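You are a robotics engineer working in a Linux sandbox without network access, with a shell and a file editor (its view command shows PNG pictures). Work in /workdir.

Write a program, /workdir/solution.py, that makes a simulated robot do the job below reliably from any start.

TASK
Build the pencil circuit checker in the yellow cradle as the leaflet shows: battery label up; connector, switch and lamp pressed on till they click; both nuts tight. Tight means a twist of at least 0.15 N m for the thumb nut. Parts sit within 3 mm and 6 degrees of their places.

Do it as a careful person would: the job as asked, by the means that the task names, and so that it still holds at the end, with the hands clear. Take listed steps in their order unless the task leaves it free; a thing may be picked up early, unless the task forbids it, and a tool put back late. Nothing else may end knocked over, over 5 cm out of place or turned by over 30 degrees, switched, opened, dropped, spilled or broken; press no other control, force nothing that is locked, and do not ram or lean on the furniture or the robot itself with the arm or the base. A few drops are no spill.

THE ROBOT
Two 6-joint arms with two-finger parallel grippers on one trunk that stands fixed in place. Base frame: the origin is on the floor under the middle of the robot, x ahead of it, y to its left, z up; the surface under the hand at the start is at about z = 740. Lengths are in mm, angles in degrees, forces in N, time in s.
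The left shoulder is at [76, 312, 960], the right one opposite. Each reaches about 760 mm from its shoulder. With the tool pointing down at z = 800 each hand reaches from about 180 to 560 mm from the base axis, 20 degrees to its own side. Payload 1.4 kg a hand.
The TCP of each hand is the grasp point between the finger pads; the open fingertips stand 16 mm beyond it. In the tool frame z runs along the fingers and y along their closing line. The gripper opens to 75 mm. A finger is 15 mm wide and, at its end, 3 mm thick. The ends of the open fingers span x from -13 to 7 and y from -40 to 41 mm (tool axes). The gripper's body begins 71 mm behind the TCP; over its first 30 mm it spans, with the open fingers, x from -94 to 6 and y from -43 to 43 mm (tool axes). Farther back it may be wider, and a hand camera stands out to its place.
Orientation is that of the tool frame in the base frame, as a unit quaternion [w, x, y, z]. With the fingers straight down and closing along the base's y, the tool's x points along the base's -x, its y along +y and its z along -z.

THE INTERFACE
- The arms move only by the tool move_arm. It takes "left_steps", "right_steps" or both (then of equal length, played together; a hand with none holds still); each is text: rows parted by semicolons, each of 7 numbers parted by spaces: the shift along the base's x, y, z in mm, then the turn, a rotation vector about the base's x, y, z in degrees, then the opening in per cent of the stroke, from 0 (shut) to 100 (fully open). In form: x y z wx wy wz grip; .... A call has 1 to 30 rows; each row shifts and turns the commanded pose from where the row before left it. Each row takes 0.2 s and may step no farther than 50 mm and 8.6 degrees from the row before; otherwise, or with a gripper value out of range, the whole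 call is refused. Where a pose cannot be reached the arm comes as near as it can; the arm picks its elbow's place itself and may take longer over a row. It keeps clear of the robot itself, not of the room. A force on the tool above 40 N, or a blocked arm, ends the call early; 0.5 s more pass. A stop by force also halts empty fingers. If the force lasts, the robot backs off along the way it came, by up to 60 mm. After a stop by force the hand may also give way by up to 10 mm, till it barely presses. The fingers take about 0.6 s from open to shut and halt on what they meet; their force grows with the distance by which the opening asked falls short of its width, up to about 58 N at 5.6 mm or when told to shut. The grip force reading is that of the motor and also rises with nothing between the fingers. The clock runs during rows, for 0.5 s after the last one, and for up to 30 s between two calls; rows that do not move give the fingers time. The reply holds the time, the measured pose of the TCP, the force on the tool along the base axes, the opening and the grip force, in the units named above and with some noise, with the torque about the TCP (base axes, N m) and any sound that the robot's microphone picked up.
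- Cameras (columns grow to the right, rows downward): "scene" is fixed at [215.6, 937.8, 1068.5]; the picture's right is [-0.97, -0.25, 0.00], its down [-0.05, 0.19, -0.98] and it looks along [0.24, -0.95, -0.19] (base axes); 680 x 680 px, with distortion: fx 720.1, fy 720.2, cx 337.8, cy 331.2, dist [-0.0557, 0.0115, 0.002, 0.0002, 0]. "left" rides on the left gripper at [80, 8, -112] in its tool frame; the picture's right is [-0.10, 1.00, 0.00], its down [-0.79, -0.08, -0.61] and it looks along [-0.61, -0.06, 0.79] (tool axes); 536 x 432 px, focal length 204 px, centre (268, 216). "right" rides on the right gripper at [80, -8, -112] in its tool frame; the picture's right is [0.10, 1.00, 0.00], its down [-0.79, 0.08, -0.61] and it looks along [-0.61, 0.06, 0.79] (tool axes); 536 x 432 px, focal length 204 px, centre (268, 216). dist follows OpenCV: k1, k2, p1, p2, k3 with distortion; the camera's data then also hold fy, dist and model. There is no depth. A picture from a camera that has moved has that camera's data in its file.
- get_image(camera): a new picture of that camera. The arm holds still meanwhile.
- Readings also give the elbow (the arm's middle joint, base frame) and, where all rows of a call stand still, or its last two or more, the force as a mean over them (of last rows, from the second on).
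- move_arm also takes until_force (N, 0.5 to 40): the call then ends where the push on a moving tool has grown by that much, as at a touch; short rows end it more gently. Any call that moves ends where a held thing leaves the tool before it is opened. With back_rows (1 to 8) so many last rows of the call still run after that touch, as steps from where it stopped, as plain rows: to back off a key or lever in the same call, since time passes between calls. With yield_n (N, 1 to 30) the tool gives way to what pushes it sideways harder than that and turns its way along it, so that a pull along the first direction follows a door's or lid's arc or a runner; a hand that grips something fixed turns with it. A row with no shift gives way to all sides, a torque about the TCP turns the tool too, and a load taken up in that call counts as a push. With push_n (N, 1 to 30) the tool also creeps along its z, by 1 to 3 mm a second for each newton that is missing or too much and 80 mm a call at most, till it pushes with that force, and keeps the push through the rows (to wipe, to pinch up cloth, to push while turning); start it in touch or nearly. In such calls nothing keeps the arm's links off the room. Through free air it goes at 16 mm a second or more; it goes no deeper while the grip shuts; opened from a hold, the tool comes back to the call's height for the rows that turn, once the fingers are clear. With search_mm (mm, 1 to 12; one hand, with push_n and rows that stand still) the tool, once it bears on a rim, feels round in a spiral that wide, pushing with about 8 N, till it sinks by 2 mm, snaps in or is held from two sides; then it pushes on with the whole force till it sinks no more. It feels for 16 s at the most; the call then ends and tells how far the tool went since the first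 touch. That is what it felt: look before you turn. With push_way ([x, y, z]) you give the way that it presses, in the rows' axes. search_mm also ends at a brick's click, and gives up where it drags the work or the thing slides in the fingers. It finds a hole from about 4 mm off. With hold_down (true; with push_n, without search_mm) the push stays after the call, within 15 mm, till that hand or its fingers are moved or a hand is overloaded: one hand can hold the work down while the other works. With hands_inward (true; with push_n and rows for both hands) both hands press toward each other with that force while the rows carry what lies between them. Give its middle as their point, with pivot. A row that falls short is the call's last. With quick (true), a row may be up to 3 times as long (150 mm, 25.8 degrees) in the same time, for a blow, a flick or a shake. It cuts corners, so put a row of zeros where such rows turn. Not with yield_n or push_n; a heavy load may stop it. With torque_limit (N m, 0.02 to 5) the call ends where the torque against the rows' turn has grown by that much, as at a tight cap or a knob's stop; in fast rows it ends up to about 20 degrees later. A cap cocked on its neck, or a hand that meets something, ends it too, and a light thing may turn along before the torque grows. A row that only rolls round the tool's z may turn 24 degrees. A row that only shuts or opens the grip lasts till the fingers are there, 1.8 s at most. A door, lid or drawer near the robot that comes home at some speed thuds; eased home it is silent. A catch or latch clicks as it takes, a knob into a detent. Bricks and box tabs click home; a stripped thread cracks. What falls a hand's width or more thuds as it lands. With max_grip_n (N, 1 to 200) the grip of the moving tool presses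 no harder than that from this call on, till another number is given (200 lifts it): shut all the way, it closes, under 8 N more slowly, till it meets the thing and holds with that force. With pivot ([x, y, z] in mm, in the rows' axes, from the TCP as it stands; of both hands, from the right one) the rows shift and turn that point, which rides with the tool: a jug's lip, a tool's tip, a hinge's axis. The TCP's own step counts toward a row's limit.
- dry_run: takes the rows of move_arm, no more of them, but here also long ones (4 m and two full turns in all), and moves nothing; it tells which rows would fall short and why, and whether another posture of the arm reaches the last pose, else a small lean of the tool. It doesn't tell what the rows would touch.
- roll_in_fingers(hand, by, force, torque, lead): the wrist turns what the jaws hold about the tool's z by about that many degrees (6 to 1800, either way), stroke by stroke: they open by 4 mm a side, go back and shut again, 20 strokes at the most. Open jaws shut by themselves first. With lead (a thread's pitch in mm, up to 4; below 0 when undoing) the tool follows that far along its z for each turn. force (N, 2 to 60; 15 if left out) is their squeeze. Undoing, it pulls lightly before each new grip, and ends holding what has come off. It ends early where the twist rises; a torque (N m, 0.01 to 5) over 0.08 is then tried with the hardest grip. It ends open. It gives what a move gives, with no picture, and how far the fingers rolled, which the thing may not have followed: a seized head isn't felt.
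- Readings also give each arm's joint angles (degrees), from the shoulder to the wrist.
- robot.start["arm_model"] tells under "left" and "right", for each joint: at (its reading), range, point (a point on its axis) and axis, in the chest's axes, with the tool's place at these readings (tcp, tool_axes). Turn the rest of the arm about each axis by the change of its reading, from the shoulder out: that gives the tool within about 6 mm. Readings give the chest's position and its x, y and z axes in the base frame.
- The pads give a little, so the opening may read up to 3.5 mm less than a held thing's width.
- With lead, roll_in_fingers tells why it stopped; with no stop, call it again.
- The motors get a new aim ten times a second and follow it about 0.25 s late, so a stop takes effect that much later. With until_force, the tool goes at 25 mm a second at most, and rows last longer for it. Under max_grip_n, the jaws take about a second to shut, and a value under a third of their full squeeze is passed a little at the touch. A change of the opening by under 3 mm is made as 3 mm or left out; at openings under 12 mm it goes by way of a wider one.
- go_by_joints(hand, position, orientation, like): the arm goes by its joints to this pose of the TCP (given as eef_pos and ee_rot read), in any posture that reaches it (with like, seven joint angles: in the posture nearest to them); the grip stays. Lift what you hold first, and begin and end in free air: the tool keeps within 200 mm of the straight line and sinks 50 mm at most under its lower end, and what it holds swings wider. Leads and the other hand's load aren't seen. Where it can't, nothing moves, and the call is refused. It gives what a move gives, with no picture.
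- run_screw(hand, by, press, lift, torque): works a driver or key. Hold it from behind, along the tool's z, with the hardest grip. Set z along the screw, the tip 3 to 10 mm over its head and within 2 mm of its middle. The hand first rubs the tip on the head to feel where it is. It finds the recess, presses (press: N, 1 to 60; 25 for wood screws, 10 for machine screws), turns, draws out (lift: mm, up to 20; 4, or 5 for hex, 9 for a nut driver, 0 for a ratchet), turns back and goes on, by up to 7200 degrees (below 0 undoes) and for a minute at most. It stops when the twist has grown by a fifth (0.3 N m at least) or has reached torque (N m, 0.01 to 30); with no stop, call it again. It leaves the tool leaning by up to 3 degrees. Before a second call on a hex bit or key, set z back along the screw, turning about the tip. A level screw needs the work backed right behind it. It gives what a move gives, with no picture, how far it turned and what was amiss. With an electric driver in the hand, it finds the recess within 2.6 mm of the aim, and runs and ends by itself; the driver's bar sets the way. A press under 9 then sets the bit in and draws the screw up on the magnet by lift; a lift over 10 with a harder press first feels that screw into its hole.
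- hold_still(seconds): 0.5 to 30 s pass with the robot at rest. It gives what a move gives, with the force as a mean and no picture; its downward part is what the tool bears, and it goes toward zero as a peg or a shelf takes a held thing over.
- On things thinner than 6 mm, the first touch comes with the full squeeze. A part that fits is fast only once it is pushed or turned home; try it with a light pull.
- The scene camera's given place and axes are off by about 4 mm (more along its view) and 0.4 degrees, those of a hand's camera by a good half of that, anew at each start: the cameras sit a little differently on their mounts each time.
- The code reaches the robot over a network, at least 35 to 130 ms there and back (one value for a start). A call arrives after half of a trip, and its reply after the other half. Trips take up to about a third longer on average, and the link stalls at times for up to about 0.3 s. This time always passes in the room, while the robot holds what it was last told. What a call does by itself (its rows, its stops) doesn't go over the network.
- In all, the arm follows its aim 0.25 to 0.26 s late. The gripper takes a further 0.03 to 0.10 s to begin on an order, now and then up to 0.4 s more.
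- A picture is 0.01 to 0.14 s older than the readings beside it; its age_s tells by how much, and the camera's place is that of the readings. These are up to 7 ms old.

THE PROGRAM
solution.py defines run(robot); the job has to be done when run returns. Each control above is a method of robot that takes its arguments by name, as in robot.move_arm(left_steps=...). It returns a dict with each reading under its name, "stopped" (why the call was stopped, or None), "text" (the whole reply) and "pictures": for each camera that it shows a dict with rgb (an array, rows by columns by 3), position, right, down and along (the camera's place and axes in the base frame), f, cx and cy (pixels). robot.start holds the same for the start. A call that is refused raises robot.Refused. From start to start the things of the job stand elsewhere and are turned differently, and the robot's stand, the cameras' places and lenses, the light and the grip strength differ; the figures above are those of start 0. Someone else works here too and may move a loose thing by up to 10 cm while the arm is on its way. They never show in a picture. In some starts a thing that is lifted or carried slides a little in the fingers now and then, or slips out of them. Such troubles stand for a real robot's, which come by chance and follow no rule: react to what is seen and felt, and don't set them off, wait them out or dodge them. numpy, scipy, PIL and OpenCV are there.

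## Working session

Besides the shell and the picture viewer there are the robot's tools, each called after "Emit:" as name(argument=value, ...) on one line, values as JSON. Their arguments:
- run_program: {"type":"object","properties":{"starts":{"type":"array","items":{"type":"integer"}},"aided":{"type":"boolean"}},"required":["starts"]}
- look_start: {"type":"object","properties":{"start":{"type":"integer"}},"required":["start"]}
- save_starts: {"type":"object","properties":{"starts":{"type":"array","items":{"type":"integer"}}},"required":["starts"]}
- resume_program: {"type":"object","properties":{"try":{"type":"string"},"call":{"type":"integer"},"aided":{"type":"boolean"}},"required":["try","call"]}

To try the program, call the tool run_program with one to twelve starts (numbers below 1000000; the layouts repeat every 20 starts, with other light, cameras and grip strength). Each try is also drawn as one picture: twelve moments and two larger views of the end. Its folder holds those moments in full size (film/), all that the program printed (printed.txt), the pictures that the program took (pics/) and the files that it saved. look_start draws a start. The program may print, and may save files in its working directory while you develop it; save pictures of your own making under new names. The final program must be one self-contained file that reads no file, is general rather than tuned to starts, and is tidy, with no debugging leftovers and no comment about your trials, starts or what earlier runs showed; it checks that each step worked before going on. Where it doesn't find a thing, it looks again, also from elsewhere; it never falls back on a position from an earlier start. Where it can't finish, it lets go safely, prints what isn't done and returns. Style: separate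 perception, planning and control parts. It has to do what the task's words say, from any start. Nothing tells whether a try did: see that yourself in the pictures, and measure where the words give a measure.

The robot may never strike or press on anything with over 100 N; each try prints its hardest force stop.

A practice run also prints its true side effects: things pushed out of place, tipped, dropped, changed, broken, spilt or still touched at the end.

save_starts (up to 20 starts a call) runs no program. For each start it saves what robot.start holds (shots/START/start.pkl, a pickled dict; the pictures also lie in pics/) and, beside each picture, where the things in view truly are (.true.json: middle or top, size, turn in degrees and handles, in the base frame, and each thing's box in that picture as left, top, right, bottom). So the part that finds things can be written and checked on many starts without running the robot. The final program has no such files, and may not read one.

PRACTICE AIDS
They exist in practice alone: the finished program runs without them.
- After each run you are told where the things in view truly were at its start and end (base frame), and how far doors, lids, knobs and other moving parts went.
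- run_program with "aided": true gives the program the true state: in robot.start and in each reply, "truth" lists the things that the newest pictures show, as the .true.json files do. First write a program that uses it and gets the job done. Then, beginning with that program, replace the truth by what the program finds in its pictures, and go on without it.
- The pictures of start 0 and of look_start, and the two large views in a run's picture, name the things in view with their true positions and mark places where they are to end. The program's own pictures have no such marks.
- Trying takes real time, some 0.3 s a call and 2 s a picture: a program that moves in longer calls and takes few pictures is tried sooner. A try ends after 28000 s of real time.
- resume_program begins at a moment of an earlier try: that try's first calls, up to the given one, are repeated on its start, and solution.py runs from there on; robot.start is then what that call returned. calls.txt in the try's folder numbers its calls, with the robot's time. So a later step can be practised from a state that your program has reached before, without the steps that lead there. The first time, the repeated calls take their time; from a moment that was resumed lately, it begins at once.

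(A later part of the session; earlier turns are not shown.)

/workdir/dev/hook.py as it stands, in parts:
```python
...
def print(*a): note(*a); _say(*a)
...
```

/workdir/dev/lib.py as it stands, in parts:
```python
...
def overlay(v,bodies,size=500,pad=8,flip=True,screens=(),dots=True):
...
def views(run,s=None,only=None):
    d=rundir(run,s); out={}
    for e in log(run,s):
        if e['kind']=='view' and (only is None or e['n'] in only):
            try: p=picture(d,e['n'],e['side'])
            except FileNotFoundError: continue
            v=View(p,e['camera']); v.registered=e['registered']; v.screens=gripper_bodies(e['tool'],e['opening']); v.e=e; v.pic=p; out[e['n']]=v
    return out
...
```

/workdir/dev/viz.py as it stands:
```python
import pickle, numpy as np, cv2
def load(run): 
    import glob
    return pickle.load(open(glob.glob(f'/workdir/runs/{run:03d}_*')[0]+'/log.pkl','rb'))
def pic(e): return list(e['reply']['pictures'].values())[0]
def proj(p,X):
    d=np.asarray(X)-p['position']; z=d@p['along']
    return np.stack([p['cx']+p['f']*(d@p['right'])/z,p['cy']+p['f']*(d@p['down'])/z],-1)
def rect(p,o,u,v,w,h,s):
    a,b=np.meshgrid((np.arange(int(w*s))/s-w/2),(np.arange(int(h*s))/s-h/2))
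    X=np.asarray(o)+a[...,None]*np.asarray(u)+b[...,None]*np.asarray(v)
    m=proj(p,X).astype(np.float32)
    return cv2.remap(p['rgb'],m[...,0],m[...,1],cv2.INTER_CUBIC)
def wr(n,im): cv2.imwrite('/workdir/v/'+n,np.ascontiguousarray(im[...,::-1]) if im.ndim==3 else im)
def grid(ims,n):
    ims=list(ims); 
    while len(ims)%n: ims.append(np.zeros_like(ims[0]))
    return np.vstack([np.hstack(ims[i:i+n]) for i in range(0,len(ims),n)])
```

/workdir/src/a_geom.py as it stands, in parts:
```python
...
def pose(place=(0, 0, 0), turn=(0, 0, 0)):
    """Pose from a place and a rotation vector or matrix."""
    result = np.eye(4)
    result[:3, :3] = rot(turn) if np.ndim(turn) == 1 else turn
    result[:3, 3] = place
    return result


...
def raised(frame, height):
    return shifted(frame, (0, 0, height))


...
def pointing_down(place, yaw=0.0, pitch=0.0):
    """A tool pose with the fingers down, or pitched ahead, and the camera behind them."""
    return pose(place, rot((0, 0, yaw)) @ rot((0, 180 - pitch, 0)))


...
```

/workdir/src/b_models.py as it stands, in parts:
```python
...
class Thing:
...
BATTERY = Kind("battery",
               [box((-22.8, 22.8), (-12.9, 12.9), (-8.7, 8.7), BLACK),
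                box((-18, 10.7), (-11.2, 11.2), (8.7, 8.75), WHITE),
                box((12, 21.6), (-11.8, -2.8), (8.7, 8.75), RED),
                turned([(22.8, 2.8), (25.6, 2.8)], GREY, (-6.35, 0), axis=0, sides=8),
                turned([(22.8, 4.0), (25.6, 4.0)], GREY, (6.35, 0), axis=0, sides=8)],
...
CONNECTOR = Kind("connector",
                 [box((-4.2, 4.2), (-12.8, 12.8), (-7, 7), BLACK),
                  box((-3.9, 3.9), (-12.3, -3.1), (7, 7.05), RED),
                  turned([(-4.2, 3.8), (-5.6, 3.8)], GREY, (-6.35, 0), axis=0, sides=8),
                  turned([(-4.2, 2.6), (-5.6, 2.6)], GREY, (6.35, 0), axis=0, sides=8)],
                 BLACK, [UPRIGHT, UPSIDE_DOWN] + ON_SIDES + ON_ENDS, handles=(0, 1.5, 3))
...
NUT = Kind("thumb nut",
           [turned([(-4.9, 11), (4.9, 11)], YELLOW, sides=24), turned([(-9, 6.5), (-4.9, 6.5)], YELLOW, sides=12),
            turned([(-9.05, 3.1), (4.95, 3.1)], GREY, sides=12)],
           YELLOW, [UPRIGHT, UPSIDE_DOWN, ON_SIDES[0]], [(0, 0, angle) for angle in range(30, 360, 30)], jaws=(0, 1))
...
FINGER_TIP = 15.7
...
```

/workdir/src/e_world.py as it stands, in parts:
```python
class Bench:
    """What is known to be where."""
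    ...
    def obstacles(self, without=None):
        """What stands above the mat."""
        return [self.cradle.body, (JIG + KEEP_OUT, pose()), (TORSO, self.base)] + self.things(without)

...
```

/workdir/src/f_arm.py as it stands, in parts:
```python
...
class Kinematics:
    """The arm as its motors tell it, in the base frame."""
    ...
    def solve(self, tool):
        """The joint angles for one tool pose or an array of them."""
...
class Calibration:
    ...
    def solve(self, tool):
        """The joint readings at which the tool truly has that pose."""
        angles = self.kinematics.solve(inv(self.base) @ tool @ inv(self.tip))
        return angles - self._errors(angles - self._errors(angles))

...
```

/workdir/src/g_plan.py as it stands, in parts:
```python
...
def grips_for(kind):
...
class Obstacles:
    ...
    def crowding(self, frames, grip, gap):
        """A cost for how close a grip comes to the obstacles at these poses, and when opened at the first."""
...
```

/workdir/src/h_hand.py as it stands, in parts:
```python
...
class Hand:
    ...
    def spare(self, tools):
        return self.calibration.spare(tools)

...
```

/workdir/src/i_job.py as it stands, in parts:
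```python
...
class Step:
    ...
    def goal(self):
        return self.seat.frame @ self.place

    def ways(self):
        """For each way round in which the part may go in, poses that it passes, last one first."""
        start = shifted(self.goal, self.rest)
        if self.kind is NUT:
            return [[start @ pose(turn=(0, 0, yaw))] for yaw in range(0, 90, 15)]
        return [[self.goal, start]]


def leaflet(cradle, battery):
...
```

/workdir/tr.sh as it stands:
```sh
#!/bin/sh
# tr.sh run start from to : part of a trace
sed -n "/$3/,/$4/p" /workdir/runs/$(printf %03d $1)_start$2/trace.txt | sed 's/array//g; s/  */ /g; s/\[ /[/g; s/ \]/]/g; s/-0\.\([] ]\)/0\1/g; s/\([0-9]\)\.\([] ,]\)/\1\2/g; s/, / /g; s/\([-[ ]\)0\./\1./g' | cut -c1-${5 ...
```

```bash
cd /workdir && cat > dev/tru.py <<'E'
import pickle,sys,json,numpy as np
# tru.py run start name from to : true place of a part (mat frame of the start) at each view where it changed
run,start,name=sys.argv[1:4]; a,b=(list(map(int,sys.argv[4:]))+[9999])[:2] if len(sys.argv)>4 else (0,9999)
L=pickle.load(open(f'/workdir/runs/{int(run):03d}_start{start}/log.pkl','rb')); last=[]
V=[e for e in L if e['kind']=='view' and e['truth']]
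things=lambda e: e['truth']['things'] if isinstance(e['truth'],dict) else e['truth']
board=next(np.r_[t['centre'][:2],752] for e in V for t in things(e) if 'work board' in t['name'])
for e in V:
    if a<=e['n']<=b:
        for t in things(e):
            p=np.array(t['centre'])-board
            if name in t['name'] and all(np.abs(p-q).max()>0.45 for q in last[-3:]):
                last.append(p); print(e['n'],p.round(1),t.get('size'),t.get('yaw',t.get('turn')))
E
python3 dev/tru.py 16 101 "kit battery" 40 | tail -4; python3 dev/tru.py 16 112 "kit battery" 40 | tail -3;  python3 dev/tru.py 16 100 "kit battery" 40 | tail -2; ./tr.sh 16 101 "STEP battery" "STEP connector" 170 | grep "lowered\|line up\|CAUGHT\|g31"; ./tr.sh 16 102 "FITTED battery" "blocked" 170 | grep -v "watch\|recheck\|seat" | tail -9; ./tr.sh 16 102 "STEP battery" "STEP connector" 170 | grep g31
```

```text
59 [-1.  1. 22.] [26.0, 18.0, 49.0] -90.0
61 [-1.  1. 19.] [26.0, 18.0, 49.0] -90.0
66 [-1.  0. 22.] [26.0, 18.0, 49.0] -89.0
70 [-1.  0. 15.] [26.0, 18.0, 49.0] -89.0
58 [-1.  0. 17.] [26.0, 18.0, 49.0] -90.0
60 [-1.  0. 15.] [26.0, 18.0, 49.0] -90.0
63 [-2.  0. 15.] [26.0, 18.0, 49.0] -90.0
65 [-1.  1. 14.] [26.0, 18.0, 49.0] -90.0
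69 [-2.  1. 14.] [26.0, 18.0, 49.0] -90.0
 line up [.17 -.27 .56 -.22 .03 -.18]
 lowered 7.3 [.41 -.52 .78 -.28 -.19 -.23] -.6
 lowered 3.2 [.54 -.63 -1.62 -.27 -.28 -.26] 1.8
 lowered -1.0 [.43 -.49 -5.5 -.11 -.2 .04] 5.6
 CAUGHT at 4.6
 line up [.63 -.54 .28 -.25 -.24 .05]
 line up [-.77 .91 -.36 -.05 .05 -.31]
 line up [.25 -.56 -.35 -.17 -.18 .08]
 lowered 3.1 [.27 -.59 -1.77 -.03 -.06 .09] 1.8
 lowered -1.0 [.24 -.52 -5.72 -.02 -.08 .09] 5.8
 CAUGHT at 4.8
 line up [-.12 -.31 -.18 .02 -.14 -.05]
 lowered 3.1 [.06 -.46 -1.61 -.08 -.24 -.02] 1.7
 lowered -1.0 [-.32 -.17 -1.71 .15 .04 -.02] 1.8
 #171 look [25.3 -3.9 24.4] off [10 1.6 4.8 -.4 -1.7 1] 
 press 21 [-4.66 2.53 .63 .15 -.11 .53]
 #172 t=247/675 l 5 [-10.7 2.1 0 .4 2.3 -.2] g18 F [21.78 2.93 7.94] T [-.05 .01 .2] w 24.9 54.1 
 #173 look [25.3 -4 24.3] off [11.3 2.7 5.3 -.5 -1.9 1.1] 
 press 24 [-4.62 2.68 .67 .24 .01 .56]
 #174 t=249/683 l 5 [-10.6 2.4 .3 .5 2.3 -.2] g18 F [24.09 2.39 7.32] T [-.03 .0 .21] w 24.9 53.6 
 #175 look [25.2 -4 24.4] off [12.2 2.6 5.3 -.5 -2 1.1] 
 press 27 [-4.6 2.7 .63 .4 .2 .57]
 #176 t=251/689 l 5 [-10.6 2.4 1 .6 2.4 -.1] g18 F [24.22 3.96 7.93] T [.04 .0 -.05] w 24.9 53.6 {'stopped': 'stopped in row 5 (left hand): the arm was blocked (hand on s
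 #57 t=107/270 l 5 [0 0 0 0 0 0] g31 F [-.58 .39 1.15] T [.02 -.02 -.02] w 31.6 7.2 
 #58 t=109/273 l 5 [2.4 -.6 28.6 -.1 -.3 0] g31 F [.1 -.3 -2.0] T [-.03 -.02 -.02] w 31.6 7.5 
```

```bash
cd /workdir; cat > dev/press.py <<'E'
import re,sys,glob
import numpy as np
run=int(sys.argv[1]); step=sys.argv[2]
num=lambda s:[float(x) for x in re.findall(r'-?\d+\.?\d*(?:e-?\d+)?',s)]
for d in sorted(glob.glob(f'/workdir/runs/{run:03d}_*')):
    cur='';out=[];F=off=None;heard=''
    for l in open(d+'/trace.txt'):
        if l.startswith('STEP'): cur=l
        if step not in cur: continue
        if ' F [' in l: F=num(l.split(' F [')[1].split(']')[0]); heard='*' if 'snap' in l else ''
        if ' look ' in l: off=num(l.split('off')[1])
        if l.startswith('   press'):
            v=num(l)
            if v[0]==3: out.append([])
            out[-1].append((v[0],F,off,v[1:],heard))
    for seq in out[:3]:
        print(d[-3:],' | '.join('%d%s F%.0f,%.0f off%.0f m%.1f,%.1f,%.1f'%(f,h,F[0],F[2],np.hypot(*o[:2]),*m[:3]) for f,F,o,m,h in (seq[:1]+seq[1:][-3:])))
E
python3 dev/press.py 16 connector; for s in 102 103 109 110 115 116 117 119; do grep -m1 -B1 -A0 "line up" <(./tr.sh 16 $s "STEP connector" "STEP right" 170 | grep " g0 \|line up") | head -1; done
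```

```text
102 3 F7,5 off3 m-5.2,1.7,0.2 | 21 F18,6 off10 m-4.7,2.5,0.6 | 24 F22,8 off12 m-4.6,2.7,0.7 | 27 F24,7 off12 m-4.6,2.7,0.6
102 3 F0,0 off3 m-2.0,-0.4,-0.2 | 12 F10,1 off6 m-1.7,-0.0,0.6 | 15 F9,1 off7 m-1.6,0.1,0.5 | 18* F15,4 off8 m-0.8,-0.3,0.4
103 3 F4,1 off2 m-4.1,-0.0,1.8 | 24 F17,3 off9 m-2.5,-1.1,-0.5 | 27 F19,3 off10 m-2.5,-1.1,-0.6 | 30 F21,4 off12 m-2.5,-1.2,-0.4
109 3 F2,2 off3 m-1.0,0.8,0.8 | 15 F12,2 off6 m-0.5,1.6,0.9 | 18 F15,2 off7 m-0.4,1.8,0.8 | 21* F14,2 off8 m0.4,1.6,0.3
110 3 F4,2 off2 m-1.5,-0.1,1.1 | 12 F9,2 off4 m-0.9,0.7,0.8 | 15 F10,1 off5 m-0.8,0.8,0.5 | 18* F14,2 off6 m0.1,0.6,0.2
115 3 F0,-0 off3 m-2.1,0.1,0.7 | 24 F20,1 off11 m-1.3,1.5,-0.5 | 27 F21,1 off13 m-1.2,1.9,-0.7 | 30* F18,7 off21 m49.2,1.9,1.4
116 3 F2,1 off2 m-1.4,0.8,1.2 | 18 F14,1 off6 m-0.9,-0.8,1.1 | 21 F15,0 off8 m-0.8,-0.9,0.6 | 24* F17,1 off9 m0.2,-0.4,0.0
117 3 F1,1 off3 m-1.1,0.6,1.2 | 12 F12,2 off7 m-0.2,1.0,1.2 | 15 F12,1 off7 m0.1,1.1,0.6 | 18* F15,2 off9 m0.8,0.8,0.6
119 3 F2,2 off3 m-1.0,-0.2,0.4 | 27 F20,1 off11 m1.0,1.5,0.8 | 30 F17,2 off8 m50.2,1.3,0.1 | 33 F22,5 off6 m50.5,1.1,0.7
119 3 F3,-1 off3 m2.3,-1.8,5.6 | 27 F2,4 off4 m80.6,-1.8,4.1 | 30 F4,6 off4 m88.9,-1.9,4.2 | 33 F4,8 off4 m96.5,-2.0,4.2
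119 3 F1,-0 off3 m4.2,-1.9,2.5 | 27 F1,-1 off2 m90.0,-2.3,5.1 | 30 F2,-1 off2 m97.1,-1.7,5.4 | 33 F1,-0 off2 m104.6,-1.8,4.9
 #75 t=136/318 r 9 [29.4 -4.3 -9 -1.5 -7 -.5] g0 F [-4.06 1.65 23.21] T [-.03 .19 .0] w .0 41.2 
 line up [.03 .87 -1.2 -.12 .08 .09]
 #75 t=135/319 r 10 [36.4 -1 -4.4 -1.3 -8.8 -.8] g0 F [-4.67 1.72 21.28] T [-.05 .05 .05] w .0 41.0 
 #75 t=134/321 r 11 [41.1 2.8 -11.9 -.3 -10.3 -.8] g0 F [-8.02 -.33 25.49] T [.11 -.18 .02] w .0 39.0 
 #100 t=166/365 r 11 [40.1 -1.3 -8.8 -.7 -9.5 .1] g0 F [-3.35 .29 25.88] T [.03 .14 -.01] w .0 43.7 
 line up [-1.24 -.82 .35 -.15 -.13 -.68]
 #78 t=135/313 r 9 [30.2 -1.4 -1.9 -.9 -7.1 -.5] g0 F [-5.01 1.08 20.83] T [.01 -.01 .03] w .0 45.9 
 #73 t=133/311 r 11 [40.5 -.5 -5.9 -.7 -9.5 -.3] g0 F [-5.77 -.11 23.25] T [.01 -.1 -.01] w .0 36.2 
```

```bash
cd /workdir && for s in 109 110 116 117; do echo $s $(python3 dev/tru.py 16 $s "connector" 60 130 | cut -d']' -f1 | tail -5| tr -s ' '); done; echo 119 $(python3 dev/tru.py 16 119 "connector" 60 135 | cut -d']' -f1 | tail -14| tr -s ' '); ./tr.sh 16 119 "STEP connector" "press 30" 150 | grep "lowered\|press\|seat\|gripped\|plan" | tail -17; ./tr.sh 16 110 "STEP connector" "press 3" 150 | tail -8
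```

```text
109 89 [28. 0. 13. 93 [28. -1. 13. 99 [27. -1. 13. 101 [27. -1. 14. 109 [27. 0. 14.
110 95 [28. 0. 14. 97 [28. -1. 13. 99 [28. -1. 14. 101 [27. 0. 14. 103 [27. -1. 14.
116 122 [30. 0. 13. 124 [28. -1. 13. 126 [28. 0. 14. 128 [28. 1. 13. 130 [28. 1. 14.
117 94 [31. -1. 14. 96 [29. -1. 13. 98 [28. -1. 13. 106 [27. -1. 13. 114 [27. 0. 14.
119 95 [28. -1. 13. 101 [27. -1. 13. 107 [27. -2. 13. 109 [-6. 1. 14. 111 [-6. 1. 13. 114 [-5. 1. 13. 117 [39. 0. 39. 119 [38. -1. 38. 121 [42. 2. 38. 123 [42. 3. 38. 127 [41. 1. 37. 130 [43. 4. 38. 132 [45. 8. 39. 134 [45. 9. 40.
 seat [-1.83 .13 13.7] -.00 .49
 seat [-1.8 .11 13.7] -.04 .53
 seat [-1.78 .11 13.7] -.10 .52
 lowered 13.6 [.07 .36 -.1 -.04 .8 -.24] .2
 lowered 8.8 [.83 .62 .89 -.07 .28 .08] -.9
 lowered 3.9 [.41 -.53 -.2 -.12 .25 -.12] .2
 lowered -1.0 [.51 -.47 -2.37 -.16 -.2 .2] 2.4
 press 3 [-1.03 -.18 .43 -.08 .33 .15]
 press 6 [-.21 .8 .39 -.4 .19 .37]
 press 9 [-.09 .89 .65 -.08 .47 .27]
 press 12 [.05 1 .75 -.16 .39 .29]
 press 15 [.15 1.07 .8 -.34 .16 .31]
 press 18 [.84 .98 .94 -.14 .19 .44]
 press 21 [.91 1.1 .67 -.07 .25 .52]
 press 24 [.93 1.21 1.01 .19 .54 .61]
 press 27 [.97 1.48 .84 -.06 .29 .72]
 press 30 [50.19 1.34 .12 -1.56 -6.24 4.36]
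 lowered 3.9 [1.05 -.71 1.9 -.16 -.48 -.07] -1.8
 #88 t=147/356 l 3 [.3 -.3 -4.8 -.1 -.4 .1] g18 F [.9 -.2 1.3] T [.03 .06 .02] w 24.8 50.0 
 #89 look [29.9 .3 23.8] off [-.8 -.2 -.5 0 .1 -.1] 
 watch [29.96 .48 12.33] in hand [0 .06 -.12 .07 1.06 -.22] .56
 lowered -1.0 [.5 -.37 .29 .13 -.21 -.08] -.2
 #90 t=149/361 l 6 [-15.2 1 0 .2 2.5 -.4] g18 F [3.69 .09 2.5] T [.03 .04 -.02] w 24.8 49.9 
 #91 look [28.4 .1 24] off [1.6 1.3 -.2 .1 -.3 .2] 
 press 3 [-1.47 -.12 1.11 .27 .36 .01]
```

```bash
cd /workdir && export OMP_NUM_THREADS=1 && cat > /tmp/a.py <<'E'
exec(open('/workdir/dev/lib.py').read())
st=start(0)
K=[Kinematics(st,s) for s in ('left','right')]
for bx,by in ((525,55),(475,5),(475,-95),(425,5),(425,-45),(375,5),(325,55)):
    res=[]
    for tilt in range(0,46,5):
        best=-99
        for k in K:
            for yaw in (90,-90):
                for sg in (1,-1):
                    T=pose((bx+3,by,752+14.5),(sg*tilt,0,0))@pointing_down((0,0,FINGER_TIP),yaw)
                    best=max(best,min(k.spare(k.solve(T)),k.spare(k.solve(raised(T,35)))))
        res.append(best)
    print(bx,by,np.round(res))
E
python3 /tmp/a.py
```

```text
525 55 [ 5.  6.  8.  9. 10. 11. 12. 14. 16. 18.]
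475 5 [-3. -1.  4.  9. 13. 16. 19. 21. 24. 26.]
475 -95 [13. 15. 18. 20. 22. 24. 25. 27. 28. 29.]
425 5 [ 8. 13. 16. 20. 23. 25. 28. 30. 32. 34.]
425 -45 [16. 19. 22. 24. 27. 29. 31. 33. 34. 36.]
375 5 [18. 22. 25. 27. 30. 32. 35. 37. 39. 41.]
325 55 [32. 34. 36. 38. 41. 43. 44. 46. 43. 42.]
```

```bash
cd /workdir && for s in 100 101 107; do grep "found connector" runs/016_start$s/trace.txt; done; grep -h "plan connector" runs/016_start1{00,02,09,10,19}/trace.txt | sed 's/array//g; s/  */ /g' | uniq | cut -c1-200 | awk 'NR<3 || !/inf/'; ./tr.sh 16 103 "left the tool" "STEP connector" 150 | grep -v " look \|watch\|recheck\|seat\|line up" | cut -c1-130 | head -14
```

```text
   found connector 1.26 [-50.05 255.23   7.  ] [0. 0. 1.] -1
   found connector 1.26 [-50.   255.11   7.  ] [0. 0. 1.] -1
   found connector 1.27 [-50.04 255.06   7.  ] [0. 0. 1.] -0
   found connector 0.82 [-218.8  -183.03   -4.95] [ 0.  0. -1.] -0
 plan connector True inf None
 plan connector False inf None
 plan connector True 28.0 ('left', 'open 39/26', ([-3.36, 0. , 11.73]), 'pick z,x', ([ 0.38, -0. , -0.92]), ([-0.92, 0.01, -0.38]), 'put', ([26.14, -0.44, 13.7 ]), ([0., 0., 1.]), ([ 0.38, -0.01, -0.9
 plan connector True 39.6 ('left', 'open 39/26', ([-0.29, 0. , 12.27]), 'pick z,x', ([ 0.26, -0. , -0.97]), ([-0.97, 0.01, -0.26]), 'put', ([26.83, -1.92, 13.7 ]), ([0., 0., 1.]), ([ 0.26, -0.01, -0.9
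 plan connector True 19.1 ('left', 'open 39/26', ([ 0.95, 0. , 15.57]), 'pick z,x', ([ 0.13, -0. , -0.99]), ([-0.99, 0.01, -0.13]), 'put', ([27.42, 0.76, 13.7 ]), ([0., 0., 1.]), ([ 0.13, -0. , -0.99]
 plan connector True 17.1 ('left', 'open 39/26', ([ 1.15, 0. , 14.08]), 'pick z,x', ([ 0.13, -0. , -0.99]), ([-0.99, 0.02, -0.13]), 'put', ([27.1 , 0.09, 13.7 ]), ([0., 0., 1.]), ([ 0.13, -0. , -0.99]
 plan connector True 23.9 ('left', 'open 39/26', ([-0.29, 0. , 12.27]), 'pick z,x', ([ 0.26, -0. , -0.97]), ([-0.97, 0.02, -0.26]), 'put', ([27.95, 0.08, 13.7 ]), ([0., 0., 1.]), ([ 0.26, -0. , -0.97]
 plan connector True 32.7 ('left', 'open 39/26', ([-3.29, 0. , 12.27]), 'pick z,x', ([ 0.26, -0. , -0.97]), ([-0.97, 0.01, -0.26]), 'put', ([27.7 , -0.41, 13.7 ]), ([0., 0., 1.]), ([ 0.26, -0.01, -0.9
 plan connector True 40.7 ('left', 'open 39/26', ([-3.29, 0. , 12.27]), 'pick z,x', ([ 0.26, -0. , -0.97]), ([-0.97, 0.01, -0.26]), 'put', ([27.71, -0.51, 13.7 ]), ([0., 0., 1.]), ([ 0.26, -0. , -0.97
 plan connector True 48.7 ('left', 'open 39/26', ([-3.29, 0. , 12.27]), 'pick z,x', ([ 0.26, -0.01, -0.97]), ([-0.97, 0.02, -0.26]), 'put', ([27.74, -0.64, 13.7 ]), ([0., 0., 1.]), ([ 0.26, 0. , -0.97
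 plan connector True 56.7 ('left', 'open 39/26', ([-3.29, 0. , 12.27]), 'pick z,x', ([ 0.26, -0.01, -0.97]), ([-0.97, 0.02, -0.26]), 'put', ([27.61, -0.3 , 13.7 ]), ([0., 0., 1.]), ([ 0.26, 0.01, -0.9
 plan connector True 64.7 ('left', 'open 39/26', ([-3.29, 0. , 12.27]), 'pick z,x', ([ 0.26, -0.01, -0.97]), ([-0.97, 0.04, -0.26]), 'put', ([27.53, -0.96, 13.7 ]), ([0., 0., 1.]), ([ 0.26, 0.01, -0.9
 plan connector True 72.7 ('left', 'open 39/26', ([-3.29, 0. , 12.27]), 'pick z,x', ([ 0.26, -0.01, -0.97]), ([-0.96, 0.05, -0.26]), 'put', ([27.35, -2.37, 13.7 ]), ([0., 0., 1.]), ([ 0.26, 0.01, -0.9
 plan connector True 80.7 ('left', 'open 39/26', ([-3.29, 0. , 12.27]), 'pick z,x', ([ 0.26, -0.02, -0.97]), ([-0.96, 0.08, -0.26]), 'put', ([27.88, -3.34, 13.7 ]), ([0., 0., 1.]), ([ 0.26, 0. , -0.97
 #43 t=88/262 l 20 [-54.5 -259.3 29 -1.5 -.2 0] g18 F [-.5 .0 .4] T [-.01 -.03 .03] w 18.5 .1 {'stopped': 'stopped in row 8 (left 
battery: stopped in row 8 (left hand): the held thing left the tool; the commanded pose is now the measured one
 #44 t=90/263 l 2 [0 0 0 0 0 0] g23 F [-.35 -.14 -.23] T [.01 -.02 .03] w 23.5 .1 
 #45 t=91/264 l 5 [.1 .3 30 0 0 0] g23 F [-.3 -.1 -.2] T [.0 -.01 .0] w 23.5 .0 
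 #46 t=94/267 l 11 [11.9 -8.2 -19.9 -3.5 19.6 19.7] g75 F [-2.68 .79 -.16] T [-.01 -.02 .0] w 74.6 .1 
 #48 t=98/271 l 13 [-4.4 .3 -4.1 .9 1.8 -44.5] g75 F [.25 .04 -.15] T [.01 .03 .0] w 74.6 .0 
 found battery 1.64 [24.42 271.12 8.7] [0 0 1] -7
 plan battery True 33.5 ('left' 'open 39/26' ([-7.85 0  13.6]) 'pick z,x' ([.5  -.06 -.87]) ([-.86 .1  -.5]) 'put' ([-2.5 0  13.7]
 #50 t=104/282 l 14 [-30.5 28.1 -26.1 -6.2 -20.3 16.3] g39 F [-.7 .3 .2] T [-.01 .03 -.01] w 38.6 .0 
 #52 t=106/285 l 10 [.4 4.6 -19 .1 0 1] g39 F [-.5 -.3 .5] T [.04 .03 -.04] w 38.6 .0 
 #54 t=108/287 l 4 [.8 -2.8 -18.4 -.1 -.1 -.4] g39 F [-.3 1.0 1.2] T [.02 .01 -.01] w 38.6 .1 
 at grip [.06 -.59 .45 -.14 -.24 -.76]
 #56 t=110/291 l 7 [0 0 0 0 0 0] g18 {'max_grip_n': 200} F [-.13 -.02 2.2] T [.02 .09 .0] w 25.4 53.1 
 gripped [-.19 .02 -1.07 .06 .1 .3] .55 moved [0 .01 .39]
```

```bash
cd /workdir && export OMP_NUM_THREADS=1 && cat dev/t9.py | head -30; cat > /tmp/a.py <<'E'
exec(open('/workdir/dev/lib.py').read())
for bx,by,yaw in ((-2.5,0,0),(-3.1,.69,.15),(-2.1,.19,.29),(-2.5,.73,0),(-1.6,-.6,0)):
    b=Bench(); b.base=pose((-425,45,-752)); bat=Thing(BATTERY,pose((bx,by,13.7),(0,0,yaw))); b.fitted.append(bat)
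    st=leaflet(b.cradle,bat)[1]; O=Obstacles(b.obstacles()); ok=[]
    for g in grips_for(CONNECTOR):
        T=st.goal@g.tool
        if T[2,2]<-.8:
            c=O.crowding(st.ways()[0],g,3)
            if np.isfinite(c): ok.append((round(c,1),round(T[0,2],2),round(T[0,0],1),round(T[1,0],1)))
    print(bx,by,len(ok),np.array(sorted(ok)[:4]).tolist())
E
python3 /tmp/a.py
```

```text
exec(open('dev/lib.py').read())
note=print
class R: pass
def mkjob(s):
    r=R(); r.start=start(s); j=Job(r); b=board_of(s)
    for h in j.hands: h.calibration=Calibration(h.kinematics,pose(-b))
    j.bench.base=pose(-b); j.bench.loose=[Thing(k,f) for k,f in true_things(truth(s),b)]
    for t in j.bench.loose:
        if t.kind is PENCIL: t.frame=pose(t.place)
    j.bench.rests=[Thing(PENCIL_REST,pose((x,y,0))) for x in (-55,45) for y in (125,175)]+[Thing(PLUG_REST,pose((x,-250,0),(0,0,90))) for x in (-45,55)]
    if s==9: j.bench.loose.append(Thing(BAR,BAR.resting((-168.4,39),rot((0,0,91))@rot((90,0,0)),-12)))
    if s==15: j.bench.loose.append(Thing(SWITCH,SWITCH.resting((3.8,-356.6),rot((0,0,-20))@rot((90,0,0)),-12)))
    if s==3: j.bench.loose.append(Thing(SWITCH,SWITCH.resting((172,-259),rot((0,0,-50))@rot((0,90,0)),-12)))
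    return j
if __name__=='__main__':
  if len(sys.argv)>2: note=lambda *a:None
  for s in map(int,sys.argv[1:]):
    j=mkjob(s); steps=j.steps; out=[]; t0=time.time()
    def settle(t,tr):
        turn=max([l@tw[:3,:3] for l in t.kind.lies for tw in t.kind.twins],key=lambda l:np.sum(l*tr.destination[:3,:3]))
        t.frame=t.kind.resting(tr.destination[:3,3],turn,2*(t.kind in (SWITCH,LAMP) and turn[2,2]>.9))
    def show(t,tr): out.append('%s%s:%s%.0f/%.0f'%('' if tr.final else '*',t.kind.name[:3],tr.hand.side[0],*[np.degrees(np.arccos(min(1,-(f@tr.grip.tool)[2,2]))) for f in (tr.source,tr.destination)]))
    for st in steps:
        if st.kind is PENCIL:
            room=Obstacles([(PENCIL_ROOM,pose())])
            for t in j.bench.loose:
                if room.clearance([t.body],1)<1:
                    tr=j.planner.by_way_of_mat(t,next(x for x in steps if x.kind is t.kind)); show(t,tr); settle(t,tr)
        for i in range(4):
            things=[t for t in j.bench.loose if t.kind is st.kind]; tr=None
-2.5 0 149 [[2.6, 0.13, -1.0, 0.0], [2.7, -0.26, 1.0, 0.0], [2.9, -0.38, 0.9, 0.0], [3.2, 0.0, -1.0, 0.0]]
-3.1 0.69 87 [[2.5, -0.38, 0.9, 0.0], [2.6, 0.13, -1.0, -0.0], [2.7, -0.26, 1.0, 0.0], [2.9, 0.0, -1.0, -0.0]]
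-2.1 0.19 30 [[3.5, -0.26, 1.0, 0.0], [3.5, 0.13, -1.0, -0.0], [4.0, -0.38, 0.9, 0.0], [4.5, 0.0, -1.0, -0.0]]
-2.5 0.73 147 [[2.6, 0.13, -1.0, 0.0], [2.7, -0.26, 1.0, 0.0], [2.9, -0.38, 0.9, 0.0], [3.2, 0.0, -1.0, 0.0]]
-1.6 -0.6 136 [[3.8, -0.26, 1.0, 0.0], [4.4, -0.38, 0.9, 0.0], [4.7, 0.13, -1.0, 0.0], [5.1, -0.38, 0.9, 0.0]]
```

```bash
cd /workdir && grep -m1 -B4 "^connector: right hand out" runs/016_start112/trace.txt | sed 's/  */ /g' | cut -c1-330; grep "found\|^connector:\|plan" runs/016_start103/trace.txt | tail -14 | sed 's/array//g; s/  */ /g' | cut -c1-110
```

```text
 #80 t=135/319 r 5 [ -0.9 -2.2 -31.5 0.2 -0.2 -0.6] g0 F [0.3, 0.5, 0.9] T [0.01, 0.01, -0.03] w 0.0 38.2 
 #81 look [ -80.4 -202.1 21.2] off [ 0.4 -0.2 0. 0. 0. 0. ] 
 #82 t=137/322 r 4 [ 0.4 2.2 -8.6 -0.1 0.2 0.2] g0 F [0.6, -0.9, 11.4] T [-0.02, -0.1, -0.02] w 0.0 38.3 
 #83 t=138/325 r 9 [32.2 -4.1 -4.5 -2.2 -8.4 -0.7] g0 F [-2.3, -0.7, 16.7] T [0.01, -0.04, -0.02] w 0.0 38.3 {'right hand out of reach, approached as far as the arm can': "row 4 (row 4: the arm would meet the robot's body; short by 5.0 mm and 1.0 degrees)"}
connector: right hand out of reach, approached as far as the arm can
 plan connector False 75.2 ('left', 'open 23/10', ([-0.7, 0. , 12.7]), 'pick z,x', ([ 0., 0., -1.]), ([-0.52, 
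connector: stopped in row 2 (left hand): the force on the tool passed its limit at 43 N (the readings are from
 plan connector True inf None
 plan connector False 75.6 ('left', 'open 39/26', ([-0. , 0. , 12.7]), 'pick z,x', ([-0., 0., -1.]), ([-0.82, 
connector: stopped in row 3 (left hand): the force on the tool passed its limit at 48 N (the readings are from
 plan connector True inf None
 plan connector False 82.9 ('left', 'open 23/10', ([-0.7 , 4.86, 11.73]), 'pick z,x', ([ 0.2 , 0.32, -0.92]), 
connector: the fingers missed the connector
 found connector 1.44 [-84.01 290.24 4.2 ] [-1. 0. 0.] 75
 found connector 1.20 [-133.14 180.68 4.2 ] [-1. 0. 0.] -42
 plan connector True inf None
 plan connector False 128.1 ('left', 'open 39/26', ([-14.2, 0. , -0. ]), 'pick z,x', ([ 0., 0., -1.]), ([0.25,
 found connector 1.54 [-109.93 231.63 4.2 ] [-1. 0. 0.] 90
 found connector 1.32 [-136.69 180.39 5.6 ] [1. 0. 0.] 130
```

```bash
cd /workdir && cat > dev/nuts.py <<'E'
import re,sys,glob
import numpy as np
run=int(sys.argv[1])
num=lambda s:[float(x) for x in re.findall(r'-?\d+\.?\d*(?:e-?\d+)?',s)]
for d in sorted(glob.glob(f'/workdir/runs/{run:03d}_*')):
    for part in open(d+'/trace.txt').read().split('  strokes')[1:]:
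        L=part.split('STEP')[0].split('\n'); hard=False; T=[]; z=[]; n=0; stops=[]; ts=[]
        for l in L:
            if ' t=' in l: ts.append(num(l.split(' t=')[1])[0])
            if 'straddle' in l: z.append(num(l)[0])
            if 'torque_limit' in l:
                n+=1
                if 'stopped' in l: stops.append(n)
            if "'max_grip_n': 200" in l: hard=True
            if hard and ' T [' in l: T.append(('%.0f'%(100*num(l.split(' T [')[1])[2]))+('!'+l.split("'heard': ")[1][:8] if 'heard' in l else ''))
        print(d[-3:],re.sub(' +',' ',L[0])[:44],'| %.0fs'%(ts[-1]-ts[0]),n,'stops',stops,'z',z[0],z[-1],'T',' '.join(T[:26]))
E
python3 dev/nuts.py 16; grep -h "torque_limit" runs/016*/trace.txt | grep -o "'stopped': '[^']*'" | sed 's/[0-9.]\+/N/g' | sort | uniq -c
```

```text
102  left [ 0.42 0. -0.91] [ 15 -80] 8.281705541 | 282s 24 stops [24] z 46.2 40.2 T 2 -4 5 5 8 11 15 14 14 10 17 15 18 15 17 24 19 14 20 25 22 25 27 -1 5
102  left [ 0. 0. -1.] [ 75 -155] 24.0 | 133s 10 stops [10] z 45.4 38.9 T -2 1 2 5 10 14 16 20 15 22 18 20 19 20 23 25 23 20 21 22 26 0 2
109  left [ 0. 0. -1.] [ 75 -20] 24.0 | 194s 25 stops [25] z 45.1 38.9 T -2 -2 -3 7 11 12 19 19 18 21 19 27 2 0
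109  left [ 0. 0. -1.] [ 70 -160] 24.0 | 161s 10 stops [10] z 45.7 38.8 T -3 -6 -4 3 7 11 10 12 16 15 9 7 11 12 11 11 16 15 23 23 22 20 22 27 22 26
110  left [ 0. 0. -1.] [ 85 -145] 24.0 | 117s 10 stops [10] z 45.0 38.8 T 1 3 5 8 10 17 10 14 20 16 13 18 19 21 19 22 18 26 -1 0
110  left [ 0. 0. -1.] [ 80 -155] 24.0 | 114s 10 stops [10] z 45.5 38.9 T 2 2 5 2 19 14 13 14 10 13 18 16 14 15 17 21 24 30 2 3
115  right [ 0.09 0. -1. ] [ 75 -20] 24.0 | 196s 24 stops [24] z 45.1 39.7 T 3 5 9 10 12 15 16 17 16 24 19 18 26 2 -3
115  left [ 0. 0. -1.] [ 65 -165] 24.0 | 161s 10 stops [10] z 46.5 39.0 T -3 3 1 6 4 12 10 14 14 16 17 17 22 25 21 24 23 24 27 26 26 26 34 31 32 32
116  right [ 0. 0. -1.] [145 -85] 24.0 | 122s 11 stops [10, 11] z 47.3 38.9 T 3 2 9 15 15 16 15 18 17 17 19 21 23 20 24 24 27 4 0
116  right [ 0. 0. -1.] [155 -80] 24.0 | 157s 10 stops [10] z 46.7 39.3 T -3 -2 4 14 8 11 15 17 14 13 13 8 16 14 9 16 17 20 21 19 22 20 21 23 24 27
117  right [ 0. 0. -1.] [155 -80] 24.0 | 125s 10 stops [10] z 47.1 39.8 T -2 -1 5 7 10 13 11 15 17 15 22 13 17 16 21 25 22 25 24 30 0 -2
117  right [ 0. 0. -1.] [165 -70] 24.0 | 117s 10 stops [10] z 46.2 40.0 T 4 0 9 11 11 13 19 15 16 14 16 14 21 19 23 18 24 21 29 5 -1
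      7 'stopped': 'stopped in row N (left hand): the torque grew by the amount asked; the commanded pose is now the measured one'
      6 'stopped': 'stopped in row N (right hand): the torque grew by the amount asked; the commanded pose is now the measured one'
```

```bash
cd /workdir && sed -i 's/T\[:26\]/T[int(sys.argv[2]) if len(sys.argv)>2 else 0:][:40]/' dev/nuts.py && python3 dev/nuts.py 16 26 | grep "T [0-9]" | sed 's/.*T //' ; grep -h "gripped\|watch" runs/016_start1{02,09,10,15,16,17}/trace.txt | grep watch | sed 's/.*in hand//; s/[][]//g' | awk '{n++; if (sqrt($1*$1+$2*$2+$3*$3)>1.2 || sqrt($4*$4+$5*$5+$6*$6)>2) b++} END{print n,b}'; for s in 102 109 110 115 116 117; do echo $s $(grep "STEP\|CAUGHT\|FITTED" runs/016_start$s/trace.txt | sed 's/.*CAUGHT.*/c/; s/STEP.*//; s/ *FITTED \(.\)[a-z]* *\(.\)[a-z ]*\[.*\]/\1\2/; s/0\././g' | tr '\n' ' ' | sed 's/c c/cc/g; s/c c/cc/g'); done
```

```text
23 23 29 29 32 30 34 34 31 39 38 39 42 48 44 41 45 47 48 49 49 56 58 51 54 55 53 61 61 63 63 67 65 66 82 2 -2
36 35 37 36 38 40 43 44 45 37 43 49 48 50 49 53 52 54 55 58 62 56 58 62 64 65 63 66 66 75 68 70 69 76 80 4 -2
31 27 30 34 30 37 34 34 37 36 42 43 47 48 48 48 49 49 48 52 53 53 57 53 56 61 62 63 61 62 64 68 65 66 69 2 -3
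619 22
102 b .25 -.53 ccccccc .51 .57 c rp .57 1.13 lp .64 1.06 fc .61 .99 nc .74 .95 ft .67 1.00 nt .50 1.03 s .65 .84 l .59 .95
109 b .56 .62 c .55 .44 cc rp .60 1.08 c lp .28 .57 fc .65 .99 nc .52 .91 ft .37 1.00 nt .46 .94 s .41 .38 l .56 1.00
110 b .62 .71 c .57 .63 rp .69 1.13 lp .72 1.10 fc .68 1.04 nc .63 .99 ft .38 .82 nt .50 .86 s .51 .65 l .52 .90
115 cc b .73 .62 cc .47 .38 rp .67 1.05 lp .75 1.07 fc .64 1.00 nc .51 .96 ft .63 1.03 cccccccc nt .35 .92 s .34 .26 l .49 .94
116 b .61 .57 c .50 .50 rp .70 1.06 c lp .58 .97 fc .66 1.01 nc .58 .95 c ft .46 .89 nt .51 .93 s .46 .25 l .61 1.00
117 c b .52 .65 c .43 .50 rp .40 1.07 lp .44 1.14 fc .66 1.01 nc .66 .97 ft .54 .97 nt .49 .82 s .50 .30 l .60 .96
```

```bash
cd /workdir && ./tr.sh 16 115 "STEP near thumb" "does not go in" 200 | grep "plan" ; ./tr.sh 16 115 "STEP near thumb" "does not go in" 110 | grep "gripped\|watch\|CAUGHT\|look" | grep -A14 gripped | grep -v "^--"; python3 dev/tru.py 16 115 "thumb nut" 510 640 | cut -d']' -f1 | tr -s ' ' | tr '\n' ';' | cut -c1-700
```

```text
 plan thumb nut True 29.3 ('right' 'open 35/22' ([0  -10.08 7.73]) 'pick z,x' ([.61 .02 -.79]) ([-.79 -.02 -.61]) 'put' ([-44.08 .06 47.3]) ([0 0 1]) ([-.21 .77 -.61]) ([-.16 .59 .79]))
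 gripped [2.22 -.15 -.88 .04 .23 -.51] .21 moved [-1.84 -.47 -.61]
 #479 look [-40 -11.2 65.2] off [.7 -1 -.2 -.3 -.2 -.1] 
 watch [-42.87 -.96 59.58] in hand [.01 0 .11 .2 .04 .01] .25
 #481 look [-41.8 -9.9 60.1] off [-.6 1.4 -.1 -.2 -.1 .2] 
 watch [-44.71 .46 54.9] in hand [-.02 0 .19 -.07 -.02 .01] .27
 #483 look [-42.2 -8.5 60.1] off [-.1 .1 .1 -.1 0 0] 
 watch [-44.86 1.92 55] in hand [.14 .03 .25 -.15 -.04 .01] .29
 #485 look [-41.7 -9.8 60.1] off [.5 -.7 .1 0 0 -.1] 
 watch [-44.4 .59 54.5] in hand [0 0 -.34 .28 .07 0] .28
 #487 look [-41.7 -9.2 59.9] off [.2 -.2 .2 0 0 0] 
 watch [-44.43 1.27 54.77] in hand [-.03 -.01 .03 .09 .04 -.01] .30
 CAUGHT at 7.7
 #490 look [-41.1 -10.3 61.6] off [-.1 0 -.4 -.2 -.1 0] 
 watch [-43.91 .04 56.07] in hand [-.03 -.01 -.06 .37 .14 -.03] .26
 #492 look [-41.8 -9.1 63] off [-.6 .9 .3 0 0 .1] 
512 [31. 3. 38.;512 [-65. 3. 55.;514 [-62. 4. 57.;516 [-64. 5. 56.;518 [31. 3. 38.;518 [-63. 3. 55.;520 [-64. 4. 53.;522 [-64. 5. 53.;525 [31. 3. 38.;525 [-65. 4. 58.;527 [-64. 3. 55.;529 [-66. 3. 54.;531 [31. 3. 38.;531 [-63. 3. 55.;533 [-66. 3. 56.;535 [-65. 4. 53.;537 [31. 3. 38.;537 [-65. 5. 53.;540 [-64. 4. 57.;542 [-65. 4. 55.;544 [31. 3. 38.;544 [-64. 5. 57.;546 [-64. 3. 55.;548 [-64. 4. 53.;550 [31. 3. 38.;550 [-63. 5. 53.;553 [-63. 4. 56.;555 [-62. 4. 53.;557 [31. 3. 38.;557 [-62. 5. 53.;560 [-66. 4. 54.;562 [-66. 5. 53.;566 [31. 3. 38.;566 [ -46. -157. 27.;568 [ -48. -159. 15.;570 [ -47. -159. 17.;572 [31. 3. 38.;572 [ -48. -158. 16.;574 [ -46. -157. 17.;576 [ -46. -158. 12.;578 [3
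```

```bash
cd /workdir && export OMP_NUM_THREADS=1 && ./tr.sh 16 115 "STEP near thumb" "gripped" 120 | grep -v plan | head -24; cat > /tmp/a.py <<'E'
exec(open('/workdir/dev/lib.py').read())
V=views(16,115,only=range(468,484)); ims=[]
fr=[v.e['tool']@v.e['held'][1] for v in V.values() if v.e['held']][0]
ks=sorted(V); print(ks)
g=[k for k in ks if not V[k].e['held']][-1]; src=V[g].e['tool']@V[ks[ks.index(g)+1]].e['held'][1]
for k in ks[-7:-1]:
    v=V[k]; f=v.e['tool']@v.e['held'][1] if v.e['held'] else src
    ims.append(overlay(v,[(NUT.solids,f)],300,12,screens=v.screens))
wr('a',grid(ims,3))
E
python3 /tmp/a.py; grep -n "def wr" -A3 dev/viz.py | head -5
```

```text
STEP near thumb nut
 #469 t=632/1209 r 22 [-90.6 -162.3 -24.5 16.8 -28.7 -60.9] g35 F [.2 .7 .7] T [-.03 .03 .01] w 35.6 .0 
 #470 look [-46.7 -159.2 59.7] off [-1.3 .4 -.2 .1 .1 .3] 
 recheck [-.17 -.16 3.6] .21 .82 3197
 #471 t=635/1212 r 10 [2.8 0 -18.4 0 -.4 3.3] g35 F [-.2 .0 .5] T [-.03 .03 .02] w 35.6 .0 
 #472 look [-43.6 -159.5 41.6] off [-.6 .2 0 0 0 .1] 
 recheck [-.26 -.14 2.27] .27 .76 3467
 #473 t=636/1214 r 4 [-.5 -.3 -20.2 .3 -.1 2.6] g35 F [-.6 .8 .7] T [.02 .0 -.02] w 35.6 .2 
 #474 look [-43.6 -160.3 22.1] off [-.2 .3 .1 -.1 .1 .1] 
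 recheck [.99 -.05 1.03] .24 .59 3548
 at grip [.53 .22 -1 -.28 .15 1.18]
 #475 t=639/1218 r 8 [0 0 0 0 0 0] g14 {'max_grip_n': 200} F [-.17 -.06 .45] T [-.02 .01 .0] w 20.7 57.4 
 #476 look [-42.7 -160 21.7] off [-.1 .4 0 0 0 .1] 
 gripped [2.22 -.15 -.88 .04 .23 -.51] .21 moved [-1.84 -.47 -.61]
[470, 472, 474, 476, 479, 481, 483]
14:def wr(n,im): cv2.imwrite('/workdir/v/'+n,np.ascontiguousarray(im[...,::-1]) if im.ndim==3 else im)
15-def grid(ims,n):
16-    ims=list(ims); 
17-    while len(ims)%n: ims.append(np.zeros_like(ims[0]))Traceback (most recent call last):
  File "/tmp/a.py", line 9, in <module>
    wr('a',grid(ims,3))
    ~~^^^^^^^^^^^^^^^^^
  File "/workdir/dev/viz.py", line 14, in wr
    def wr(n,im): cv2.imwrite('/workdir/v/'+n,np.ascontiguousarray(im[...,::-1]) if im.ndim==3 else im)
                  ~~~~~~~~~~~^^^^^^^^^^^^^^^^^^^^^^^^^^^^^^^^^^^^^^^^^^^^^^^^^^^^^^^^^^^^^^^^^^^^^^^^^^
cv2.error: OpenCV(4.12.0) /io/opencv/modules/imgcodecs/src/loadsave.cpp:1051: error: (-2:Unspecified error) could not find a writer for the specified extension in function 'imwrite_'
```

```bash
cd /workdir && export OMP_NUM_THREADS=1 && sed -i "s/wr('a',/wr('a.png',/" /tmp/a.py && python3 /tmp/a.py
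```

```text
[470, 472, 474, 476, 479, 481, 483]
```

View /workdir/v/a.png

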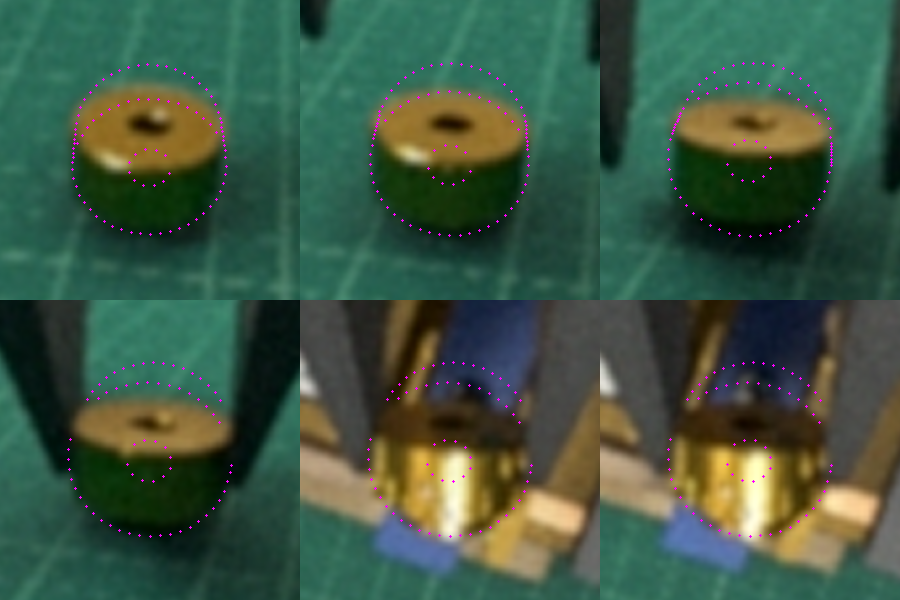

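```bash
cd /workdir && grep -h "found thumb" runs/016_*/trace.txt | sed 's/  */ /g; s/ found thumb nut //' | awk '{printf "%s ",$1} END{print ""}'; grep "found thumb" runs/016_start115/trace.txt; python3 - <<'E'
import re,glob,collections,numpy as np
D=collections.defaultdict(list)
for d in sorted(glob.glob('/workdir/runs/016_*')):
    if d[-3:] in ('103','119'): continue
    k=None;i=0
    for l in open(d+'/trace.txt'):
        if l.startswith('  plan'): k=l[7:].split(' True')[0].split(' False')[0]; i=0
        if l.startswith('   recheck'):
            if i<2: D[k].append([float(x) for x in l.split(']')[1].split()][:2])
            i+=1
for k,v in D.items():
    v=np.array(v); print(k,'support',np.sort(v[:,0])[:6],'med',np.median(v[:,0]),'gain',np.sort(v[:,1])[:4])
E
```

```text
1.68 1.63 1.54 1.54 1.60 1.55 0.90 0.84 1.70 1.19 1.65 1.60 1.85 1.70 1.72 1.64 1.80 1.67 1.60 1.58 1.63 1.32 1.60 1.73 1.61 1.67 1.63 1.80 1.68 
   found thumb nut 1.63 [86.17 55.    9.05] [0. 0. 1.] 13
   found thumb nut 1.32 [ -35.97 -158.57   11.  ] [0. 1. 0.] -88
   found thumb nut 1.60 [ -34.14 -158.07    9.05] [0. 0. 1.] 17
battery support [0.36 0.37 0.48 0.49 0.51 0.52] med 0.615 gain [1.02 1.03 1.03 1.05]
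connector support [0.4  0.43 0.47 0.49 0.5  0.52] med 0.575 gain [0.62 0.66 0.66 0.66]
clamp bar support [0.22 0.46 0.47 0.48 0.49 0.53] med 0.65 gain [-0.62  0.97  0.97  1.  ]
pencil support [0.31 0.4  0.42 0.47 0.58 0.61] med 0.66 gain [1.07 1.1  1.1  1.14]
thumb nut support [0.21 0.27 0.33 0.38 0.45 0.46] med 0.5700000000000001 gain [0.76 0.82 0.87 0.91]
switch support [0.19 0.29 0.37 0.39 0.39 0.42] med 0.445 gain [0.69 0.79 1.06 1.07]
lamp support [0.51 0.55 0.63 0.63 0.64 0.64] med 0.645 gain [0.82 0.83 0.85 0.96]
```

```bash
cd /workdir && ./tr.sh 16 103 "^connector: stopped in row 5" "43 N" 260 | grep -v "seat\|line up\|lowered\|watch" | grep -A100 -m1 found | grep -v " look \|True inf" | sed 's/ T \[[^]]*\]//; s/t=[0-9/]* //' | cut -c1-215 | grep -v "g75" | head -30
```

```text
 found connector .69 [-65.46 447.54 -6.4] [1 0 0] -143
 found connector 1.33 [-129.11 209.19 4.2] [-1 0 0] -26
 plan connector False 114.6 ('left' 'open 39/26' ([-14.5  0  6.01]) 'pick z,x' ([-.34 .17 -.92]) ([-.83 .41 .38]) 'put' ([-70  250  8.07]) ([-.38 0  .92]) ([.5  .5  -.71]) ([-.5  -.5  -.71]))
 #183 l 12 [-11.4 -15.8 -35.9 15.1 28.8 2.2] g39 F [-.5 .4 .4] w 38.9 .1 {'stops so far': 1}
 recheck [.16 .19 1.35] .30 .89 1030
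 #185 l 10 [-3 .6 -19.6 .7 .4 2] g39 F [-.4 .3 .0] w 38.9 .1 {'stops so far': 1}
 recheck [-.05 -.26 1.63] .27 .85 1277
 #187 l 3 [1.9 1.8 -14.7 0 0 1.6] g39 F [4.6 -.6 13.8] w 38.9 .1 {'stops so far': 1}
 recheck [1.12 -.68 -4.58] .38 1.00 1292
 at grip [5.1 -.08 -12.89 .69 -1.49 -4.78]
 #189 l 3 [5.3 -.7 -12.4 .6 -1.5 -4.7] g39 F [10.8 -4.1 25.4] w 38.9 .1 {'stops so far': 1}
 recheck [.08 -.15 .25] .34 .96 1270
 at grip [6.33 -.28 -12.74 -.05 -2.55 -1.31]
 #191 l 3 [6.3 -.7 -12.4 -.1 -2.5 -1.2] g39 F [9.2 -4.5 32.3] w 39.1 .4 {'stops so far': 1}
 recheck [-.81 .13 -.52] .39 .95 1271
 at grip [6.44 -.69 -12.47 .43 -2.23 -1.12]
 #193 l 8 [0 0 0 0 0 0] g18 {'max_grip_n': 200} F [2.58 -1.82 23.6] w 18.7 7.6 {'stops so far': 1}
connector: the fingers missed the connector
 #195 l 3 [0 0 0 0 0 0] g24 F [.25 -1.59 19.14] w 24.0 .1 {'stops so far': 1}
 #196 l 6 [-11.2 11.8 31.3 3.3 2.6 -1.6] g24 F [-1.5 -.3 1.9] w 24.0 .4 {'stops so far': 1}
 found connector 1.21 [-131.77 189.61 5.6] [1 0 0] 146
 plan connector False 129.0 ('left' 'open 27/14' ([12.7  0  .02]) 'pick z,x' ([-0 -0 -1]) ([.56 .83 0]) 'put' ([-70  250  5.6]) ([1 0 0]) ([0 0 -1]) ([-.97 -.26 0]))
 #201 l 24 [-.7 -16.9 -36.4 15.2 4.9 -92.5] g27 F [.8 .0 1.3] w 27.4 .1 {'stops so far': 1}
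 recheck [.96 -.7 -1.06] .41 .39 1113
connector: the connector is not where it was
 found connector 1.26 [-110.18 218.28 7] [0 0 1] 148
 found connector 1.21 [-112 229.49 7] [0 0 1] 60
 found connector 1.19 [-128.17 180.79 4.2] [-1 0 0] 58
 plan connector False 75.2 ('left' 'open 23/10' ([-.7 0  12.7]) 'pick z,x' ([0 0 -1]) ([-.52 -.85 0]) 'put' ([-70 250 7]) ([0 0 1]) ([0 -0 -1]) ([-.71 .71 0]))
 #208 l 24 [20.2 36.4 -37 -3.8 11.4 90.5] g23 F [.1 .5 .7] w 23.3 .0 {'stops so far': 1}
```

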